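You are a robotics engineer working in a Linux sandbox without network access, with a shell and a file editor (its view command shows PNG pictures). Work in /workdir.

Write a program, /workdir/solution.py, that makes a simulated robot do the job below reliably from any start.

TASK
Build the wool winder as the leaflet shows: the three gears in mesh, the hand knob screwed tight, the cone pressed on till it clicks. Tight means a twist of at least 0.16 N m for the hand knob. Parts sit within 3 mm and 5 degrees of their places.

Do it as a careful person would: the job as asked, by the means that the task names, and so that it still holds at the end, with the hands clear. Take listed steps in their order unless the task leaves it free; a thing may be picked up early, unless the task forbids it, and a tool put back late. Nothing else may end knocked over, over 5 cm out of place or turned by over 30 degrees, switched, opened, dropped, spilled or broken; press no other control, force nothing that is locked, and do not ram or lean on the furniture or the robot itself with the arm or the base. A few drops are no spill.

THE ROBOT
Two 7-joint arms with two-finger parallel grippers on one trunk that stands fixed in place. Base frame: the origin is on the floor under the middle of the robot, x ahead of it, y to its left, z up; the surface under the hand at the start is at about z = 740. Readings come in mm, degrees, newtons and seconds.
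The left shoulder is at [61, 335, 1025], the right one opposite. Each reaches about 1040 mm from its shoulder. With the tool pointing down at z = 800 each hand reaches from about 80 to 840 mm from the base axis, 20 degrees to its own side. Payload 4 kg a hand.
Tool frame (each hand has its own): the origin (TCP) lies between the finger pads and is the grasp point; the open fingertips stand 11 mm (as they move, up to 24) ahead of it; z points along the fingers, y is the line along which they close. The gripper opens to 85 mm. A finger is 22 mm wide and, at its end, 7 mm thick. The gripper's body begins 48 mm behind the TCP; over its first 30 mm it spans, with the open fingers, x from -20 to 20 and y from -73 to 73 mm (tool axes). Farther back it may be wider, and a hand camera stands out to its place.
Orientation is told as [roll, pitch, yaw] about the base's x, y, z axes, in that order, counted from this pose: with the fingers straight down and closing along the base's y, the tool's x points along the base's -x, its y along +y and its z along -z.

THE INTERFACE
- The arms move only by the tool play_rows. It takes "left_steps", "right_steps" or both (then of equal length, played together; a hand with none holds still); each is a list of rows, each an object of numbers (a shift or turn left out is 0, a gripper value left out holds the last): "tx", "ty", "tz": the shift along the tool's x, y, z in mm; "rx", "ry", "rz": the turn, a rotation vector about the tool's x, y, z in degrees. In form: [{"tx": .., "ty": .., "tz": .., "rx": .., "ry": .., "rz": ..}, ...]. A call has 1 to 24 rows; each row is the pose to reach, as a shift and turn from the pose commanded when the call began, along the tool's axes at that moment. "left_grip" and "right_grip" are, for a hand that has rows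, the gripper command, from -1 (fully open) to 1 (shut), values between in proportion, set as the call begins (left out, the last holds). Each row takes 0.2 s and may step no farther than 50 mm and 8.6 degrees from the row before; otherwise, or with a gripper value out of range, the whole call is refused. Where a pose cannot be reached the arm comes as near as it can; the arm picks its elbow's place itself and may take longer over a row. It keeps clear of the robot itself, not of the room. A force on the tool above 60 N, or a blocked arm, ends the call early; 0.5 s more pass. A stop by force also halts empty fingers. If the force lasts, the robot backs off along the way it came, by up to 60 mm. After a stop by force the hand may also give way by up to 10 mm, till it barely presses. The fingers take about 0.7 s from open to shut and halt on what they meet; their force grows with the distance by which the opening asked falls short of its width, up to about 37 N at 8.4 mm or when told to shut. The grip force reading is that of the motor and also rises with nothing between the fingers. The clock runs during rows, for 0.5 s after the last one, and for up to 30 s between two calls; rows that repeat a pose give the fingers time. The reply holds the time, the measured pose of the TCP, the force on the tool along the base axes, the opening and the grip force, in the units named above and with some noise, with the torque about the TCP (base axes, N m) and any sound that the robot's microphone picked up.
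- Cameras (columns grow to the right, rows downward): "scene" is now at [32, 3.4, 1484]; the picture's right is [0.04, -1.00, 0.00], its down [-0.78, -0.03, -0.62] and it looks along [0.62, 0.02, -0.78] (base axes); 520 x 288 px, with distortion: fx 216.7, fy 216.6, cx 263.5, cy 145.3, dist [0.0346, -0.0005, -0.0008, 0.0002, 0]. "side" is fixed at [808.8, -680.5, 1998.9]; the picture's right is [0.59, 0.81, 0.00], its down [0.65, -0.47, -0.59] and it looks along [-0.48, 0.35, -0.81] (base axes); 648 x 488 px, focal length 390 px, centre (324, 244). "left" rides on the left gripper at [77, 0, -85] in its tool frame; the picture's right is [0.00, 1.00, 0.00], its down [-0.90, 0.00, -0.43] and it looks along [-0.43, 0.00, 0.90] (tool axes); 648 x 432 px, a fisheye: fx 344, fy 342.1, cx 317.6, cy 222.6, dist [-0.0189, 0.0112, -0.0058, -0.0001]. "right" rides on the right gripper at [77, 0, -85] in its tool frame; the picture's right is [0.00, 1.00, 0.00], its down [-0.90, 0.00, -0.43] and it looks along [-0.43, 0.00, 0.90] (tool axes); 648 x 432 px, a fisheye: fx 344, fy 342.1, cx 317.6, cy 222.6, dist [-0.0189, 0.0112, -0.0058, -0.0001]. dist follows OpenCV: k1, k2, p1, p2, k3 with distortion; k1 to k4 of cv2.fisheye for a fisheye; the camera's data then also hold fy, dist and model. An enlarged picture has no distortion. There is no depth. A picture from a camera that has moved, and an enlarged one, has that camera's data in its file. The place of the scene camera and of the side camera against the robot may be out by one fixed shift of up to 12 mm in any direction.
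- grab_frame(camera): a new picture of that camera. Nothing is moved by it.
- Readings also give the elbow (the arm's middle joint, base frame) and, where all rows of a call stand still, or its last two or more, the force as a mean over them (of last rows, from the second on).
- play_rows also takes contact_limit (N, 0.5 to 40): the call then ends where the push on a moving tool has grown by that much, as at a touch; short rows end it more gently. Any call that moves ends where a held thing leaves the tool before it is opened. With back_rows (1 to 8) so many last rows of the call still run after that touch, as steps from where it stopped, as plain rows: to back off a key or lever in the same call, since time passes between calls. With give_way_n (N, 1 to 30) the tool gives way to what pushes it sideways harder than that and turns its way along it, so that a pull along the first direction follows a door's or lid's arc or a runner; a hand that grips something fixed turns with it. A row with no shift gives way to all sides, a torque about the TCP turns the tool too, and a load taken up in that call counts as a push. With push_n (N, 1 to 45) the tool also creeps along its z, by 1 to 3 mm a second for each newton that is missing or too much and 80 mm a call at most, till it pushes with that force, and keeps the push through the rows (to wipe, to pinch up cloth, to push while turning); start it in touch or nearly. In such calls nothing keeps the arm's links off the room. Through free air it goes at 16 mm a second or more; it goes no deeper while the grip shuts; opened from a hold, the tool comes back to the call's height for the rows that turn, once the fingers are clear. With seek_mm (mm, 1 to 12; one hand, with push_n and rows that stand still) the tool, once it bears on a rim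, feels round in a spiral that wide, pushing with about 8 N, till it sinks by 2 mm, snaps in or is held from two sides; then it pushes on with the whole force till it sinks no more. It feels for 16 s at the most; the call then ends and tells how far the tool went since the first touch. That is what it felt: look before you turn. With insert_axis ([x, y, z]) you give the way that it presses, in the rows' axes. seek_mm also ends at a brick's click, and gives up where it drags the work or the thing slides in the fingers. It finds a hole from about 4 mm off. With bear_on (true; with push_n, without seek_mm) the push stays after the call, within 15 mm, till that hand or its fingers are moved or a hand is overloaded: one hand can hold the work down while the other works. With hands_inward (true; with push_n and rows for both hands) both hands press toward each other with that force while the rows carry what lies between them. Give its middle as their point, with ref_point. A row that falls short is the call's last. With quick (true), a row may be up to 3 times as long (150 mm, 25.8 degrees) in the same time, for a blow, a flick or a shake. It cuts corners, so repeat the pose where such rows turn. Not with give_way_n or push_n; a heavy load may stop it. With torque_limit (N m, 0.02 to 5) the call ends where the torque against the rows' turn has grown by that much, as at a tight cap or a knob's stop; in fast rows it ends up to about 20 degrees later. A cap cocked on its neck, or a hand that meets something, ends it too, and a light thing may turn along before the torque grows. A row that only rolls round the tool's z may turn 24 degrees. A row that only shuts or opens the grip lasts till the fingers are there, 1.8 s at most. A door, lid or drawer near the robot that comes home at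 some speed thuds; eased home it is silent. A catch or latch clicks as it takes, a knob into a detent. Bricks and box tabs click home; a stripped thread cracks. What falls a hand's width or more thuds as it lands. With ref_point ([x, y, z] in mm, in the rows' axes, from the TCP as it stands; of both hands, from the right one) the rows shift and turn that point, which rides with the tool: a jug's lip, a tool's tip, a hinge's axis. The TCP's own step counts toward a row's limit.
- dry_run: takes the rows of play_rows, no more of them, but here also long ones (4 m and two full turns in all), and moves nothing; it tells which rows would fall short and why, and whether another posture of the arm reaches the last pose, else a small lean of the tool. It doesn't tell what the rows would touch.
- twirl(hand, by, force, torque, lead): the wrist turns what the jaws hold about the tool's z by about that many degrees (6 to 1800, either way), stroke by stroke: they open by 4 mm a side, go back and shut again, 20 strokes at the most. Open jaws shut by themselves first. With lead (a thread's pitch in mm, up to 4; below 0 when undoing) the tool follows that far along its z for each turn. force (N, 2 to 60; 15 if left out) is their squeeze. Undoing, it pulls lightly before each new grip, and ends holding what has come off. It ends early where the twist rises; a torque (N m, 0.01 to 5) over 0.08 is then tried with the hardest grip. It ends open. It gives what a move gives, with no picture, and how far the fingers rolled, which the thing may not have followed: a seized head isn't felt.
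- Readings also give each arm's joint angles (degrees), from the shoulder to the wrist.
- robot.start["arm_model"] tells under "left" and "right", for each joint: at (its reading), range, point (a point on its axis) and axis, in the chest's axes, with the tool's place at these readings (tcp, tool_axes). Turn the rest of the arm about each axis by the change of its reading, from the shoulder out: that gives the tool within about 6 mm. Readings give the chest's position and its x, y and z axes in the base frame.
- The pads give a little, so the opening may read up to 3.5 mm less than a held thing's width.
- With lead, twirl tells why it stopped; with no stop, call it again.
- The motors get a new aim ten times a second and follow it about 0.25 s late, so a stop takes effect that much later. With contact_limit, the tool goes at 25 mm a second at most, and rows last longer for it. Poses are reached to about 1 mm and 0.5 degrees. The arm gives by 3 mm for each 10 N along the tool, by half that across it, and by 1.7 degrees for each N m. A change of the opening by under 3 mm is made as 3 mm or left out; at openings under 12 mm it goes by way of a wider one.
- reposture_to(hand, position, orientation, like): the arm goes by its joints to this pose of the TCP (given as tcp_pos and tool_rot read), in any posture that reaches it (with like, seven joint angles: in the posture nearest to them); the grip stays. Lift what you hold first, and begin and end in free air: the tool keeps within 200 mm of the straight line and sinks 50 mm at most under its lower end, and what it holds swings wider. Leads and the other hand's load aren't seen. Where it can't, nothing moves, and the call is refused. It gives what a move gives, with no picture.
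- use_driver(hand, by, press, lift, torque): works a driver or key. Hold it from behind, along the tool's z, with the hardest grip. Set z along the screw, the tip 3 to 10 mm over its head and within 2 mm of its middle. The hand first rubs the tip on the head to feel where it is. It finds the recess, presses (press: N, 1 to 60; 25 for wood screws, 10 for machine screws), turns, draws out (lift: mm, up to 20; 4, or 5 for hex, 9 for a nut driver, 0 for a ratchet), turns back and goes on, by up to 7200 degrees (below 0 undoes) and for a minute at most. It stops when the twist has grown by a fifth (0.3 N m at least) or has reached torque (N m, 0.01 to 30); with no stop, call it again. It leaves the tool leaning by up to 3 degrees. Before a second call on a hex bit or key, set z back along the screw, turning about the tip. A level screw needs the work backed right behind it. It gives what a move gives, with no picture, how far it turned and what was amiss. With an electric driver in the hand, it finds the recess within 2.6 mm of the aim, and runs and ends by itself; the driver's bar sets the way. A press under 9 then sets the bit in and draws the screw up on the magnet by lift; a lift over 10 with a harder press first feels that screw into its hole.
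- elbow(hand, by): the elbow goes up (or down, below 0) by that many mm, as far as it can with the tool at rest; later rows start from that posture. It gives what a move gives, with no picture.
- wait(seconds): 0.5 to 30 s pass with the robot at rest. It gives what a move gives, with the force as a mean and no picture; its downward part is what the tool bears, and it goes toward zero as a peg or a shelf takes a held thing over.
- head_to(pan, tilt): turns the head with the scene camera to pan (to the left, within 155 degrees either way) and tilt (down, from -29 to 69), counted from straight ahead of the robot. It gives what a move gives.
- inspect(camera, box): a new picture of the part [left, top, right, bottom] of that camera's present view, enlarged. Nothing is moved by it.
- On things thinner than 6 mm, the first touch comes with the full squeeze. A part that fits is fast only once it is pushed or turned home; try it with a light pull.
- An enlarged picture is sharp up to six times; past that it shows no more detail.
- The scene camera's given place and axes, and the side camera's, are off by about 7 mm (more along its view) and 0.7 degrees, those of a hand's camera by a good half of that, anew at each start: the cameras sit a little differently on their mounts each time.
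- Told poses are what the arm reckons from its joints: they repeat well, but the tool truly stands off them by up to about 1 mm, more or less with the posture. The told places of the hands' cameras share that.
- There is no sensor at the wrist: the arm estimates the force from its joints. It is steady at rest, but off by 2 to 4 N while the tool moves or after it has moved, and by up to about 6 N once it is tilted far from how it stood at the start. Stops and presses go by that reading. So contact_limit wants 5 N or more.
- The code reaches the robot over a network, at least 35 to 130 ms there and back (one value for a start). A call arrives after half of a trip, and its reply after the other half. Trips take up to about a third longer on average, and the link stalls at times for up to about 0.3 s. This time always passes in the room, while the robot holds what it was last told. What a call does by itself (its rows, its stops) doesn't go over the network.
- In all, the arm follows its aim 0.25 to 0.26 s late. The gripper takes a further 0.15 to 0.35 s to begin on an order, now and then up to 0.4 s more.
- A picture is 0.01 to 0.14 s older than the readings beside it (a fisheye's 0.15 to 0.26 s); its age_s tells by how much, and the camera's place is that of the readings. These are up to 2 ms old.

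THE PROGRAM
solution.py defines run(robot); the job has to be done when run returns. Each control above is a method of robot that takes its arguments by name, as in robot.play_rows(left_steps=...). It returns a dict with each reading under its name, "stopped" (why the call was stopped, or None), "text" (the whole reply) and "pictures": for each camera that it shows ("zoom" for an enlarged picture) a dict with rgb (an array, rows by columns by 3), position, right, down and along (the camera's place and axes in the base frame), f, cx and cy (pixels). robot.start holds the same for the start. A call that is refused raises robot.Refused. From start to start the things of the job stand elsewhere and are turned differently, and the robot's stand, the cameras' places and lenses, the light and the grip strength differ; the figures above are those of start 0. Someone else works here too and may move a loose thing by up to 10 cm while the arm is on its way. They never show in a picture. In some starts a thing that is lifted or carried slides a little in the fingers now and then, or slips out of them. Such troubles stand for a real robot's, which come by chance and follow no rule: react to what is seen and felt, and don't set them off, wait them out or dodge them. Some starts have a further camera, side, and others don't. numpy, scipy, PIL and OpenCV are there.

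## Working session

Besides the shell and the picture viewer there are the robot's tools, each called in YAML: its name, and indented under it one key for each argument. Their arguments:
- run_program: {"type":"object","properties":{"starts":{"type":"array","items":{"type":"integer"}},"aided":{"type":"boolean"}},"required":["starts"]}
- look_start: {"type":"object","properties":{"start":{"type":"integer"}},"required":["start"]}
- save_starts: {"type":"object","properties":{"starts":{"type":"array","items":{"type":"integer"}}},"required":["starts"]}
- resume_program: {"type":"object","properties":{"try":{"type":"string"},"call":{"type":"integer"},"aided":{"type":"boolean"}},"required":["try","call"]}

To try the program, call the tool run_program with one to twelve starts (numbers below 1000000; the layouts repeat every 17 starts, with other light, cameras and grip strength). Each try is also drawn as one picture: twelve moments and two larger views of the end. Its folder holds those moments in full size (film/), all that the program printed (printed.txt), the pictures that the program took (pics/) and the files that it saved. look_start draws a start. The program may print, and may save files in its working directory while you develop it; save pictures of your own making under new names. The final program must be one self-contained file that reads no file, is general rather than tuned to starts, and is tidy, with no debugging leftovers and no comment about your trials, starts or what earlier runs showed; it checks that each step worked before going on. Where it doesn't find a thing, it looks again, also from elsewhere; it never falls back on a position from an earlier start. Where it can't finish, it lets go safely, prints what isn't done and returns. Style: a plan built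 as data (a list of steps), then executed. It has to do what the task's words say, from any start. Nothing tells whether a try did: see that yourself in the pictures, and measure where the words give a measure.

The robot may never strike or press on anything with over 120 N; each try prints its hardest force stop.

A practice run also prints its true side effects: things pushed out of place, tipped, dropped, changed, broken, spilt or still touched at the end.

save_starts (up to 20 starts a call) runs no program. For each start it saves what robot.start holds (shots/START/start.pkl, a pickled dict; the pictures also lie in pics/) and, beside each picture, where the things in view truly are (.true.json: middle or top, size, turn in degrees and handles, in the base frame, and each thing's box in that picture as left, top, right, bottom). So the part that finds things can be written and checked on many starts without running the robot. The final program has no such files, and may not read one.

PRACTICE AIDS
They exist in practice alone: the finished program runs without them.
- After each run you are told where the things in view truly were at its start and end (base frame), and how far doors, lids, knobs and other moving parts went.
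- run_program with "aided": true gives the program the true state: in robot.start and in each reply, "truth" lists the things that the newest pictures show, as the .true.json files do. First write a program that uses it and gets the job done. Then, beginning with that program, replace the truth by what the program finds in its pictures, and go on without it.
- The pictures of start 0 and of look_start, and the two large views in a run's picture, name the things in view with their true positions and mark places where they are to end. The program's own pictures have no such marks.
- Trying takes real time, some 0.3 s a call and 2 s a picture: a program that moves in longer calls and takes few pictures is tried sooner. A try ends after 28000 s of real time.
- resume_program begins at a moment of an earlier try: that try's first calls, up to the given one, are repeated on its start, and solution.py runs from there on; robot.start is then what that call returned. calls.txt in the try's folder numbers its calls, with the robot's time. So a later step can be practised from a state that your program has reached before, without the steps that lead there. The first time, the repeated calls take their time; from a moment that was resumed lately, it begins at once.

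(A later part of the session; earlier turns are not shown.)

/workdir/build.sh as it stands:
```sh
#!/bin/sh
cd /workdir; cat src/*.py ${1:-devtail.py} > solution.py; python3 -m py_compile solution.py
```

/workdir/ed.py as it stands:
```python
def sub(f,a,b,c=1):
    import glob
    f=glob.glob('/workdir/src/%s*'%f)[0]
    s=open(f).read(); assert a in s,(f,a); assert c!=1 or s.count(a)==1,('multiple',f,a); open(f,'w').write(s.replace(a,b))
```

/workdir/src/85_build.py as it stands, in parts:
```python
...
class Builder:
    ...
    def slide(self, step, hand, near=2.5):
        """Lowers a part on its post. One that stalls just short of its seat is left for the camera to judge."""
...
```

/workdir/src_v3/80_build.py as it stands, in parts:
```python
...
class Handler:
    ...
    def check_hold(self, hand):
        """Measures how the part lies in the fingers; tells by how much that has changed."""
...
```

run_program:
  starts: [170,171,172,173,174,175,176,177,178,179,180,186]
  aided: true

```text
start 170: the program ran to its end; ended at 355 s after 164 calls; force stops 0; side effects: none; picture: runs/033_start170/film.png
truly, at the start (base frame, mm): winder base middle [567.0, -51.0, 779.0], turned 41.0 degrees; large crank gear middle [701.0, 245.0, 769.0], turned 144.0 degrees; idler gear middle [555.0, 306.0, 759.0], turned 108.0 degrees; spindle gear middle [586.0, 195.0, 778.0], turned 18.0 degrees; thrust ring middle [655.0, -406.0, 757.0], turned -84.0 degrees; platter middle [650.0, -288.0, 758.0], turned 22.0 degrees; yarn guide middle [725.0, -404.0, 790.0], turned -84.0 degrees; hand knob middle [475.0, -365.0, 748.0], turned 139.0 degrees; winding cone middle [510.0, -284.0, 760.0], turned 85.0 degrees; winder parts board middle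 [649.0, -351.0, 752.0], turned -84.0 degrees; gear board middle [640.0, 205.0, 744.0], turned -90.0 degrees
truly, at the end (base frame, mm): winder base middle [567.0, -51.0, 779.0], turned 41.0 degrees; large crank gear middle [516.0, -96.0, 777.0], turned 41.0 degrees; idler gear middle [572.0, -46.0, 768.0], turned 57.0 degrees; spindle gear middle [600.0, -23.0, 786.0], turned 35.0 degrees; thrust ring middle [655.0, -406.0, 757.0], turned -84.0 degrees; platter middle [650.0, -288.0, 758.0], turned 22.0 degrees; yarn guide middle [725.0, -404.0, 790.0], turned -84.0 degrees; hand knob middle [475.0, -365.0, 748.0], turned 139.0 degrees; winding cone middle [510.0, -284.0, 760.0], turned 85.0 degrees
VERDICT [('thrust ring', 343), ('hand knob', 280), ('platter', 273), ('winding cone', 291), ('yarn guide', 432)]

start 171: the program ran to its end; ended at 370 s after 171 calls; force stops 0; side effects: none; picture: runs/033_start171/film.png
truly, at the start (base frame, mm): winder base middle [562.0, -38.0, 779.0], turned 146.0 degrees; large crank gear middle [689.0, 298.0, 769.0], turned -106.0 degrees; idler gear middle [481.0, 358.0, 759.0], turned 82.0 degrees; spindle gear middle [544.0, 116.0, 770.0], turned 80.0 degrees; thrust ring middle [592.0, -341.0, 757.0], turned -89.0 degrees; platter middle [645.0, -245.0, 758.0], turned -89.0 degrees; yarn guide middle [664.0, -316.0, 789.0], turned -55.0 degrees; hand knob middle [429.0, -291.0, 748.0], turned 137.0 degrees; winding cone middle [536.0, -272.0, 764.0], turned -150.0 degrees; gear board middle [595.0, 262.0, 744.0], turned -87.0 degrees; wool winder leaflet middle [857.0, -5.0, 873.0], turned -93.0 degrees; winder parts board middle [591.0, -286.0, 752.0], turned -89.0 degrees
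truly, at the end (base frame, mm): winder base middle [562.0, -38.0, 779.0], turned 146.0 degrees; large crank gear middle [618.0, -76.0, 777.0], turned 144.0 degrees; idler gear middle [557.0, -34.0, 768.0], turned 34.0 degrees; spindle gear middle [527.0, -14.0, 786.0], turned -76.0 degrees; thrust ring middle [592.0, -341.0, 757.0], turned -89.0 degrees; platter middle [645.0, -245.0, 758.0], turned -89.0 degrees; yarn guide middle [664.0, -316.0, 789.0], turned -55.0 degrees; hand knob middle [429.0, -291.0, 748.0], turned 137.0 degrees; winding cone middle [536.0, -272.0, 764.0], turned -150.0 degrees
VERDICT [('thrust ring', 270), ('hand knob', 293), ('platter', 263), ('winding cone', 272), ('yarn guide', 391)]
spindle gear: the left hand was stopped: stopped in row 2 (left hand): the held thing left the tool; the comma

start 172: the program ran to its end; ended at 285 s after 137 calls; force stops 0; side effects: none; picture: runs/033_start172/film.png
truly, at the start (base frame, mm): winder base middle [580.0, 30.0, 779.0], turned 29.0 degrees; large crank gear middle [664.0, 338.0, 769.0], turned -78.0 degrees; idler gear middle [563.0, 331.0, 760.0], turned -10.0 degrees; spindle gear middle [605.0, 214.0, 778.0], turned 152.0 degrees; thrust ring middle [640.0, -280.0, 757.0], turned -90.0 degrees; platter middle [696.0, -163.0, 758.0], turned -132.0 degrees; yarn guide middle [697.0, -377.0, 750.0], turned -51.0 degrees; hand knob middle [485.0, -253.0, 748.0], turned 148.0 degrees; winding cone middle [554.0, -195.0, 764.0], turned 42.0 degrees; winder parts board middle [640.0, -225.0, 752.0], turned -90.0 degrees; gear board middle [629.0, 310.0, 744.0], turned -78.0 degrees
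truly, at the end (base frame, mm): winder base middle [580.0, 30.0, 779.0], turned 29.0 degrees; large crank gear middle [520.0, -4.0, 777.0], turned 28.0 degrees; idler gear middle [586.0, 33.0, 768.0], turned -33.0 degrees; spindle gear middle [618.0, 51.0, 786.0], turned 134.0 degrees; thrust ring middle [640.0, -280.0, 757.0], turned -90.0 degrees; platter middle [696.0, -163.0, 758.0], turned -132.0 degrees; yarn guide middle [697.0, -377.0, 750.0], turned -51.0 degrees; hand knob middle [485.0, -253.0, 748.0], turned 148.0 degrees; winding cone middle [554.0, -195.0, 764.0], turned 42.0 degrees
VERDICT [('thrust ring', 305), ('hand knob', 261), ('platter', 231), ('winding cone', 268), ('yarn guide', 463)]

start 173: the program ran to its end; ended at 301 s after 142 calls; force stops 0; side effects: none; picture: runs/033_start173/film.png
truly, at the start (base frame, mm): winder base middle [592.0, -68.0, 779.0], turned 155.0 degrees; large crank gear middle [721.0, 293.0, 769.0], turned 164.0 degrees; idler gear middle [533.0, 259.0, 760.0], turned -98.0 degrees; spindle gear middle [584.0, 136.0, 778.0], turned -137.0 degrees; thrust ring middle [640.0, -380.0, 757.0], turned -90.0 degrees; platter middle [672.0, -268.0, 758.0], turned 94.0 degrees; yarn guide middle [600.0, -461.0, 749.0], turned -19.0 degrees; hand knob middle [465.0, -372.0, 748.0], turned 68.0 degrees; winding cone middle [555.0, -283.0, 764.0], turned 82.0 degrees; gear board middle [643.0, 227.0, 744.0], turned -84.0 degrees; winder parts board middle [640.0, -325.0, 752.0], turned -90.0 degrees
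truly, at the end (base frame, mm): winder base middle [592.0, -68.0, 779.0], turned 155.0 degrees; large crank gear middle [653.0, -97.0, 777.0], turned 155.0 degrees; idler gear middle [585.0, -65.0, 768.0], turned -64.0 degrees; spindle gear middle [553.0, -50.0, 786.0], turned -168.0 degrees; thrust ring middle [640.0, -380.0, 757.0], turned -90.0 degrees; platter middle [672.0, -268.0, 758.0], turned 94.0 degrees; yarn guide middle [600.0, -461.0, 749.0], turned -19.0 degrees; hand knob middle [465.0, -372.0, 748.0], turned 68.0 degrees; winding cone middle [555.0, -283.0, 764.0], turned 82.0 degrees
VERDICT [('thrust ring', 287), ('hand knob', 340), ('platter', 252), ('winding cone', 249), ('yarn guide', 455)]

start 174: the program ran to its end; ended at 367 s after 168 calls; force stops 0; side effects: none; picture: runs/033_start174/film.png
truly, at the start (base frame, mm): winder base middle [580.0, -85.0, 779.0], turned 2.0 degrees; large crank gear middle [732.0, 287.0, 769.0], turned -80.0 degrees; idler gear middle [547.0, 298.0, 760.0], turned 52.0 degrees; spindle gear middle [594.0, 41.0, 753.0], turned -171.0 degrees; thrust ring middle [640.0, -380.0, 757.0], turned -90.0 degrees; platter middle [695.0, -285.0, 758.0], turned -90.0 degrees; yarn guide middle [651.0, -418.0, 789.0], turned 1.0 degrees; hand knob middle [501.0, -339.0, 748.0], turned 34.0 degrees; winding cone middle [551.0, -268.0, 764.0], turned 157.0 degrees; winder parts board middle [640.0, -325.0, 752.0], turned -90.0 degrees; gear board middle [640.0, 202.0, 744.0], turned -92.0 degrees
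truly, at the end (base frame, mm): winder base middle [580.0, -85.0, 779.0], turned 2.0 degrees; large crank gear middle [512.0, -87.0, 777.0], turned -5.0 degrees; idler gear middle [587.0, -85.0, 768.0], turned 32.0 degrees; spindle gear middle [623.0, -83.0, 786.0], turned 159.0 degrees; thrust ring middle [640.0, -380.0, 757.0], turned -90.0 degrees; platter middle [695.0, -285.0, 758.0], turned -90.0 degrees; yarn guide middle [651.0, -418.0, 789.0], turned 1.0 degrees; hand knob middle [501.0, -339.0, 748.0], turned 34.0 degrees; winding cone middle [551.0, -268.0, 764.0], turned 157.0 degrees
VERDICT [('thrust ring', 322), ('hand knob', 260), ('platter', 217), ('winding cone', 216), ('yarn guide', 339)]

start 175: the program ran to its end; ended at 289 s after 136 calls; force stops 0; side effects: none; picture: runs/033_start175/film.png
truly, at the start (base frame, mm): winder base middle [617.0, 25.0, 779.0], turned 153.0 degrees; large crank gear middle [697.0, 285.0, 769.0], turned 149.0 degrees; idler gear middle [540.0, 291.0, 760.0], turned 76.0 degrees; spindle gear middle [669.0, 166.0, 770.0], turned -11.0 degrees; thrust ring middle [664.0, -282.0, 757.0], turned -89.0 degrees; platter middle [705.0, -200.0, 758.0], turned 62.0 degrees; yarn guide middle [707.0, -305.0, 789.0], turned -69.0 degrees; hand knob middle [476.0, -259.0, 748.0], turned 128.0 degrees; winding cone middle [562.0, -169.0, 764.0], turned -173.0 degrees; gear board middle [641.0, 312.0, 744.0], turned -90.0 degrees; winder parts board middle [662.0, -227.0, 752.0], turned -89.0 degrees
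truly, at the end (base frame, mm): winder base middle [617.0, 25.0, 779.0], turned 153.0 degrees; large crank gear middle [678.0, -5.0, 777.0], turned 152.0 degrees; idler gear middle [611.0, 29.0, 768.0], turned 67.0 degrees; spindle gear middle [579.0, 45.0, 786.0], turned -31.0 degrees; thrust ring middle [664.0, -282.0, 757.0], turned -89.0 degrees; platter middle [705.0, -200.0, 758.0], turned 62.0 degrees; yarn guide middle [707.0, -305.0, 789.0], turned -69.0 degrees; hand knob middle [476.0, -259.0, 748.0], turned 128.0 degrees; winding cone middle [562.0, -169.0, 764.0], turned -173.0 degrees
VERDICT [('thrust ring', 280), ('hand knob', 330), ('platter', 278), ('winding cone', 231), ('yarn guide', 424)]

start 176: the program ran to its end; ended at 322 s after 148 calls; force stops 0; side effects: none; picture: runs/033_start176/film.png
truly, at the start (base frame, mm): winder base middle [559.0, 62.0, 779.0], turned -166.0 degrees; large crank gear middle [740.0, 359.0, 769.0], turned 113.0 degrees; idler gear middle [614.0, 348.0, 760.0], turned -36.0 degrees; spindle gear middle [610.0, 277.0, 778.0], turned 101.0 degrees; thrust ring middle [640.0, -280.0, 757.0], turned -90.0 degrees; platter middle [695.0, -185.0, 758.0], turned -90.0 degrees; yarn guide middle [651.0, -329.0, 781.0], turned -141.0 degrees; hand knob middle [492.0, -260.0, 748.0], turned 3.0 degrees; winding cone middle [491.0, -150.0, 760.0], turned 102.0 degrees; gear board middle [638.0, 302.0, 744.0], turned -84.0 degrees; winder parts board middle [640.0, -225.0, 752.0], turned -90.0 degrees
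truly, at the end (base frame, mm): winder base middle [559.0, 62.0, 779.0], turned -166.0 degrees; large crank gear middle [625.0, 79.0, 777.0], turned -165.0 degrees; idler gear middle [552.0, 61.0, 768.0], turned -77.0 degrees; spindle gear middle [517.0, 52.0, 786.0], turned 89.0 degrees; thrust ring middle [640.0, -280.0, 757.0], turned -90.0 degrees; platter middle [695.0, -185.0, 758.0], turned -90.0 degrees; yarn guide middle [651.0, -329.0, 781.0], turned -141.0 degrees; hand knob middle [492.0, -260.0, 748.0], turned 3.0 degrees; winding cone middle [491.0, -150.0, 760.0], turned 102.0 degrees
VERDICT [('thrust ring', 361), ('hand knob', 369), ('platter', 298), ('winding cone', 222), ('yarn guide', 416)]

start 177: the program ran to its end; ended at 339 s after 164 calls; force stops 0; side effects: none; picture: runs/033_start177/film.png
truly, at the start (base frame, mm): winder base middle [536.0, -8.0, 779.0], turned 177.0 degrees; large crank gear middle [666.0, 360.0, 769.0], turned 18.0 degrees; idler gear middle [515.0, 407.0, 759.0], turned 56.0 degrees; spindle gear middle [538.0, 235.0, 778.0], turned 3.0 degrees; thrust ring middle [590.0, -280.0, 757.0], turned -90.0 degrees; platter middle [607.0, -157.0, 758.0], turned -19.0 degrees; yarn guide middle [705.0, -314.0, 755.0], turned 23.0 degrees; hand knob middle [426.0, -259.0, 748.0], turned -124.0 degrees; winding cone middle [425.0, -148.0, 756.0], turned -67.0 degrees; winder parts board middle [590.0, -225.0, 752.0], turned -90.0 degrees; gear board middle [603.0, 320.0, 744.0], turned -80.0 degrees; wool winder leaflet middle [869.0, 125.0, 873.0], turned -90.0 degrees
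truly, at the end (base frame, mm): winder base middle [536.0, -8.0, 779.0], turned 177.0 degrees; large crank gear middle [604.0, -12.0, 777.0], turned 177.0 degrees; idler gear middle [529.0, -8.0, 768.0], turned -17.0 degrees; spindle gear middle [493.0, -6.0, 786.0], turned -3.0 degrees; thrust ring middle [590.0, -280.0, 757.0], turned -90.0 degrees; platter middle [607.0, -157.0, 758.0], turned -19.0 degrees; yarn guide middle [705.0, -314.0, 755.0], turned 23.0 degrees; hand knob middle [426.0, -259.0, 748.0], turned -124.0 degrees; winding cone middle [425.0, -148.0, 756.0], turned -67.0 degrees
VERDICT [('thrust ring', 272), ('hand knob', 311), ('platter', 193), ('winding cone', 183), ('yarn guide', 421)]

start 178: the program ran to its end; ended at 287 s after 136 calls; force stops 0; side effects: none; picture: runs/033_start178/film.png
truly, at the start (base frame, mm): winder base middle [529.0, 71.0, 779.0], turned -166.0 degrees; large crank gear middle [629.0, 314.0, 769.0], turned -173.0 degrees; idler gear middle [498.0, 385.0, 760.0], turned -106.0 degrees; spindle gear middle [537.0, 261.0, 778.0], turned -78.0 degrees; thrust ring middle [588.0, -292.0, 757.0], turned -97.0 degrees; platter middle [654.0, -204.0, 758.0], turned -97.0 degrees; yarn guide middle [657.0, -305.0, 790.0], turned -97.0 degrees; hand knob middle [430.0, -234.0, 748.0], turned -108.0 degrees; winding cone middle [526.0, -200.0, 764.0], turned 141.0 degrees; gear board middle [596.0, 319.0, 744.0], turned -78.0 degrees; winder parts board middle [595.0, -237.0, 752.0], turned -97.0 degrees
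truly, at the end (base frame, mm): winder base middle [529.0, 71.0, 779.0], turned -166.0 degrees; large crank gear middle [596.0, 87.0, 777.0], turned -166.0 degrees; idler gear middle [523.0, 70.0, 768.0], turned -128.0 degrees; spindle gear middle [488.0, 61.0, 786.0], turned -94.0 degrees; thrust ring middle [588.0, -292.0, 757.0], turned -97.0 degrees; platter middle [654.0, -204.0, 758.0], turned -97.0 degrees; yarn guide middle [657.0, -305.0, 790.0], turned -97.0 degrees; hand knob middle [430.0, -234.0, 748.0], turned -108.0 degrees; winding cone middle [526.0, -200.0, 764.0], turned 141.0 degrees; gear board middle [596.0, 319.0, 744.0], turned -78.0 degrees
VERDICT [('thrust ring', 382), ('hand knob', 367), ('platter', 315), ('winding cone', 277), ('yarn guide', 421)]

start 179: the program ran to its end; ended at 290 s after 138 calls; force stops 0; side effects: none; picture: runs/033_start179/film.png
truly, at the start (base frame, mm): winder base middle [580.0, 9.0, 779.0], turned -1.0 degrees; large crank gear middle [640.0, 421.0, 769.0], turned -85.0 degrees; idler gear middle [495.0, 453.0, 760.0], turned -20.0 degrees; spindle gear middle [526.0, 273.0, 778.0], turned -13.0 degrees; thrust ring middle [600.0, -234.0, 757.0], turned -96.0 degrees; platter middle [621.0, -142.0, 758.0], turned 106.0 degrees; yarn guide middle [538.0, -262.0, 789.0], turned -69.0 degrees; hand knob middle [434.0, -226.0, 748.0], turned 8.0 degrees; winding cone middle [420.0, -122.0, 756.0], turned 114.0 degrees; winder parts board middle [606.0, -179.0, 752.0], turned -96.0 degrees; gear board middle [590.0, 354.0, 744.0], turned -94.0 degrees
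truly, at the end (base frame, mm): winder base middle [580.0, 9.0, 779.0], turned -1.0 degrees; large crank gear middle [512.0, 10.0, 777.0], turned 0.0 degrees; idler gear middle [587.0, 9.0, 768.0], turned -69.0 degrees; spindle gear middle [623.0, 8.0, 786.0], turned -31.0 degrees; thrust ring middle [600.0, -234.0, 757.0], turned -96.0 degrees; platter middle [621.0, -142.0, 758.0], turned 106.0 degrees; yarn guide middle [538.0, -262.0, 789.0], turned -69.0 degrees; hand knob middle [434.0, -226.0, 748.0], turned 8.0 degrees; winding cone middle [420.0, -122.0, 756.0], turned 114.0 degrees; gear board middle [590.0, 354.0, 744.0], turned -94.0 degrees
VERDICT [('thrust ring', 263), ('hand knob', 257), ('platter', 155), ('winding cone', 259), ('yarn guide', 309)]

start 180: the program ran to its end; ended at 308 s after 152 calls; force stops 0; side effects: none; picture: runs/033_start180/film.png
truly, at the start (base frame, mm): winder base middle [672.0, -59.0, 779.0], turned 107.0 degrees; large crank gear middle [588.0, -273.0, 769.0], turned 92.0 degrees; idler gear middle [730.0, -350.0, 760.0], turned 90.0 degrees; spindle gear middle [730.0, -260.0, 778.0], turned 90.0 degrees; thrust ring middle [666.0, 291.0, 757.0], turned 87.0 degrees; platter middle [594.0, 168.0, 758.0], turned 131.0 degrees; yarn guide middle [758.0, 323.0, 789.0], turned -84.0 degrees; hand knob middle [814.0, 270.0, 748.0], turned 76.0 degrees; winding cone middle [738.0, 211.0, 764.0], turned -62.0 degrees; wool winder leaflet middle [396.0, -88.0, 873.0], turned 93.0 degrees; winder parts board middle [663.0, 236.0, 752.0], turned 87.0 degrees; gear board middle [660.0, -305.0, 744.0], turned 90.0 degrees
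truly, at the end (base frame, mm): winder base middle [672.0, -59.0, 779.0], turned 107.0 degrees; large crank gear middle [692.0, -124.0, 777.0], turned 108.0 degrees; idler gear middle [670.0, -53.0, 768.0], turned 120.0 degrees; spindle gear middle [659.0, -18.0, 786.0], turned 108.0 degrees; thrust ring middle [666.0, 291.0, 757.0], turned 87.0 degrees; platter middle [594.0, 168.0, 758.0], turned 131.0 degrees; yarn guide middle [758.0, 323.0, 789.0], turned -84.0 degrees; hand knob middle [814.0, 270.0, 748.0], turned 76.0 degrees; winding cone middle [738.0, 211.0, 764.0], turned -62.0 degrees
VERDICT [('thrust ring', 418), ('hand knob', 417), ('platter', 200), ('winding cone', 256), ('yarn guide', 301)]
spindle gear: it has slipped out of the fingers

start 186: the program ran to its end; ended at 292 s after 139 calls; force stops 0; side effects: none; picture: runs/033_start186/film.png
truly, at the start (base frame, mm): winder base middle [734.0, 43.0, 779.0], turned -82.0 degrees; large crank gear middle [738.0, 302.0, 769.0], turned 126.0 degrees; idler gear middle [605.0, 340.0, 760.0], turned 79.0 degrees; spindle gear middle [608.0, 241.0, 778.0], turned -19.0 degrees; thrust ring middle [705.0, -290.0, 757.0], turned -86.0 degrees; platter middle [729.0, -196.0, 758.0], turned 105.0 degrees; yarn guide middle [747.0, -323.0, 789.0], turned -6.0 degrees; hand knob middle [527.0, -236.0, 748.0], turned 123.0 degrees; winding cone middle [638.0, -194.0, 793.0], turned -86.0 degrees; gear board middle [698.0, 309.0, 744.0], turned -99.0 degrees; winder parts board middle [701.0, -235.0, 752.0], turned -86.0 degrees
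truly, at the end (base frame, mm): winder base middle [734.0, 43.0, 779.0], turned -82.0 degrees; large crank gear middle [725.0, 111.0, 777.0], turned -85.0 degrees; idler gear middle [735.0, 37.0, 768.0], turned 92.0 degrees; spindle gear middle [740.0, 1.0, 786.0], turned 48.0 degrees; thrust ring middle [705.0, -290.0, 757.0], turned -86.0 degrees; platter middle [729.0, -196.0, 758.0], turned 105.0 degrees; yarn guide middle [747.0, -323.0, 789.0], turned -6.0 degrees; hand knob middle [527.0, -236.0, 748.0], turned 123.0 degrees; winding cone middle [638.0, -194.0, 793.0], turned -86.0 degrees
VERDICT [('thrust ring', 403), ('hand knob', 403), ('platter', 200), ('winding cone', 226), ('yarn guide', 257)]
```

```bash
cd /workdir && for d in runs/033_*; do echo "${d##*start}: $(grep -E 'SKEW|YAW after' $d/log.txt | sed -E 's/^#[0-9]+ c[0-9]+ t[0-9]+ //' | tr '\n' ';')"; done; sed -n '/SKEW/,$p' runs/033_start174/log.txt | cut -c1-190 | grep -v "level\|cand" | head -110
```

```text
170: SKEW 16.37 ;YAW after 16.88 true 17.0 ;YAW after 9.91 true 10.0 ;YAW after -0.24 true 0.0 ;
171: SKEW -11.94 ;YAW after -12.35 true -12.0 ;YAW after -0.19 true 0.0 ;
172: SKEW 24.83 ;YAW after 24.6 true 25.0 ;YAW after -0.76 true -1.0 ;
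173: SKEW 9.53 ;YAW after 9.67 true 10.0 ;YAW after 0.09 true 0.0 ;
174: SKEW 10.82 ;YAW after 10.86 true 11.0 ;YAW after -5.71 true -6.0 ;YAW after -3.52 true -4.0 ;YAW after -6.61 true -7.0 ;
175: SKEW -25.63 ;YAW after -25.38 true -26.0 ;YAW after -0.97 true -1.0 ;
176: SKEW 24.94 ;YAW after 25.09 true 25.0 ;YAW after 0.5 true 1.0 ;
177: SKEW 20.27 ;YAW after 20.21 true 20.0 ;YAW after 5.86 true 5.0 ;YAW after 5.55 true 5.0 ;YAW after 0.27 true 0.0 ;
178: SKEW -10.46 ;YAW after -29.96 true -31.0 ;YAW after 0.38 true 0.0 ;
179: SKEW 12.85 ;YAW after 12.99 true 13.0 ;YAW after 1.38 true 1.0 ;
180: SKEW 18.87 ;YAW after 17.47 true 18.0 ;YAW after 0.22 true 1.0 ;
186: SKEW -27.63 ;YAW after -27.86 true -28.0 ;YAW after -2.37 true -3.0 ;
#87 c80 t203 SKEW 10.82 
#88 c85 t210 base [578.08 -84.76 739.75] 1.86 [ 0.06  0.19 -0.25] 0.46  |err [-2.  0. -0.] tilt 0
#89 c85 t210 POST crank gear [ 0.26 -0.35 -0.1 ] 0.25 10.83 0.81 1  |err [-1. -0. -0.] tilt 0
#90 c85 t210 YAW after 10.86 true 11.0 
#91 c85 t210 grasp crank gear left ('end', 19, 0, 0) [165.     0.04   0.25] 48.0 1.35 -0.1 
#93 c87 t216 confirm crank gear [510.67 -87.22 756.06] 0.05 [-0.2   0.08  0.16] 0.78  |err [-1. -0.  0.] tilt 0
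#95 c90 t221 confirm crank gear [511.22 -87.12 756.25] 0.15 [0.55 0.1  0.18] 0.76  |err [-1. -0.  0.] tilt 0
#96 c91 t224 gap 22.3 24.0 [-0.66 -0.38 -0.26] 
#97 c91 t224 YAW before 10.8 true 5.0 
#98 c92 t226 lower 0.24 [0.8 1.3 8. ] 22.3 None 
#99 c97 t233 base [578.01 -84.72 739.84] 1.78 [-0.07  0.04 -0.16] 0.53  |err [-2.  0. -0.] tilt 0
#100 c97 t233 POST crank gear [ 0.38 -0.21  0.03] 0.24 4.37 0.77 1  |err [-1.  0.  0.] tilt 0
#101 c97 t233 YAW after -5.71 true -6.0 
#102 c97 t233 grasp crank gear left ('end', 19, 0, 0) [150.     0.03   0.23] 48.0 1.2 0.03 
#104 c99 t236 confirm crank gear [510.93 -87.04 756.06] 0.09 [ 0.02 -0.01  0.03] 0.78  |err [-1. -0.  0.] tilt 0
#106 c102 t242 confirm crank gear [511.14 -86.81 756.28] 0.13 [0.2  0.23 0.22] 0.77  |err [-1.  0.  0.] tilt 0
#107 c103 t244 gap 22.1 24.0 [-0.18 -0.68 -0.1 ] 
#108 c103 t244 YAW before -5.66 true -9.0 
#109 c104 t246 lower 0.28 [-0.1 -0.2  1.8] 22.1 stopped in row 4 (left hand): the force on the tool changed  
#110 c109 t253 base [578.18 -84.62 739.85] 1.81 [ 0.17  0.09 -0.15] 0.52  |err [-2.  0. -0.] tilt 0
#111 c109 t253 POST crank gear [0.12 0.19 0.04] 0.2 -3.55 0.79 1  |err [-1.  1.  0.] tilt 0
#112 c109 t253 YAW after -3.52 true -4.0 
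#113 c109 t253 grasp crank gear left ('end', 26, 0, 0) [150.     0.02   0.2 ] 48.0 1.5 0.04 
#115 c111 t258 confirm crank gear [510.99 -86.75 755.98] 0.09 [ 0.15 -0.19 -0.07] 0.79  |err [-1.  0. -0.] tilt 0
#117 c114 t264 confirm crank gear [510.99 -86.47 756.24] 0.11 [0.   0.28 0.26] 0.75  |err [-1.  1.  0.] tilt 0
#118 c115 t267 gap 22.3 24.0 [-0.25 -0.41  0.24] 
#119 c115 t267 YAW before -3.57 true -10.0 
#120 c116 t268 lower 0.24 [-0.5 -1.9  0.6] 22.3 stopped in row 4 (left hand): the force on the tool changed  
#121 c121 t275 base [577.99 -84.93 739.86] 1.84 [-0.19 -0.31 -0.14] 0.52  |err [-2.  0. -0.] tilt 0
#122 c121 t275 POST crank gear [0.29 0.15 0.13] 0.24 3.36 0.79 1  |err [-1.  0.  0.] tilt 0
#123 c121 t275 YAW after -6.61 true -7.0 
crank gear: in place
#124 c121 t275 grasp idler gear left ('end', 13.5, 0, 0) [180.    -0.01  -0.02] 44.0 0.65 None 
#128 c124 t281 confirm idler gear [546.15 298.54 748.09] 0.02 [0.04 0.15 0.03] 0.78  |err [-1.  1.  1.] tilt 0
#132 c127 t287 confirm idler gear [546.05 298.82 747.9 ] 0.02 [-0.1   0.28 -0.19] 0.73  |err [-1.  1.  0.] tilt 0
#133 c128 t290 gap 19.9 20.0 [ 0.15 -0.54 -0.03] 
#134 c130 t292 held [-0.1  -0.51 37.19] [-0.08  0.08 -0.11] [-1.72  0.18 -0.29] 0.69 19.9 11.85 
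#135 c132 t297 base [577.68 -84.55 739.88] 1.8 [-0.3   0.38 -0.12] 0.64  |err [-2.  0. -0.] tilt 0
#136 c132 t297 mate -0.07 0.78 
#137 c133 t297 held [-0.55 -0.4  37.31] [-0.03 -0.18  0.04] [ 0.06 -0.09 -0.01] 0.64 19.9 12.11 
#138 c136 t300 held [-0.6  -0.52 37.3 ] [-0.02 -0.03 -0.01] [-0.    0.01 -0.01] 0.64 19.9 12.06 
#139 c137 t304 lower 0.13 [0.8 0.  2.3] 19.9 stopped in row 16 (left hand): the force on the tool changed 
#140 c141 t310 base [577.89 -84.58 739.97] 1.75 [ 0.21 -0.03 -0.03] 0.55  |err [-2.  0. -0.] tilt 0
#141 c141 t310 POST idler gear [ 0.04 -0.48  0.35] 0.2 -21.3 0.77 1  |err [-2.  0.  1.] tilt 0
idler gear: in place
#142 c141 t310 grasp spindle gear left ('side', 44, 75, -1, 5) [ 98.08 -26.74  -0.  ] 37.92 2.45 None 
#145 c143 t315 confirm spindle gear [588.54  70.91 758.93] 102.07 [ 0.08  0.17 -0.12] 0.76  |err [-1.  0. -0.] tilt 102
#148 c146 t321 confirm spindle gear [588.83  71.01 758.84] 101.93 [ 0.29  0.09 -0.09] 0.77  |err [-1.  0. -0.] tilt 102
#149 c147 t323 gap 13.9 13.92 [-0.61  0.04 -0.26] 
#150 c149 t325 held [-42.09   0.3   30.76] [-0.04  0.34 -0.01] [0.56 0.03 0.23] 0.69 13.9 13.05 
#151 c152 t331 base [577.96 -85.19 740.12] 1.91 [ 0.07 -0.61  0.12] 0.55  |err [-2. -0.  0.] tilt 0
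#152 c152 t331 mate -0.36 0.73 
#153 c153 t331 held [-41.31   0.56  30.52] [-0.17  0.22 -0.06] [-0.53 -0.05  0.06] 0.69 13.9 13.31 
#154 c156 t335 held [-41.51   0.26  30.27] [-0.13 -0.22  0.08] [ 0.38 -0.11 -0.03] 0.66 13.9 13.61 
#155 c157 t339 lower -0.07 [-2.3 -2.8  1.6] 13.9 stopped in row 16 (left hand): the force on the tool changed 
#156 c165 t359 base [579.59 -83.5  740.42] 2.36 [1.63 1.68 0.42] 0.3  |err [-0.  1.  0.] tilt 0
#157 c165 t359 POST spindle gear [ 0.56 -0.01 -0.44] 0.07 -94.47 0.69 1  |err [1. 1. 0.] tilt 0
spindle gear: in place
VERDICT {'crank gear': np.float64(0.6), 'idler gear': np.float64(0.8), 'spindle gear': np.float64(0.8), 'thrust ring': np.float64(322.1), 'hand knob': np.float64(259.9), 'platter': np.float6
CPU 43 s, calls 168, t 367, rss 341 MB
```

```bash
cd /workdir && python3 - <<'E'
from ed import sub
sub('85','''        self.slide(step, hand)
        for _, pose, _ in''','''        self.slide(step, hand)
        self.handler.check_hold(hand)
        for _, pose, _ in''')
E
sed -i 's/^STEPS=3/STEPS=1/' devtail.py && ./build.sh
```

```text
(no output)
```

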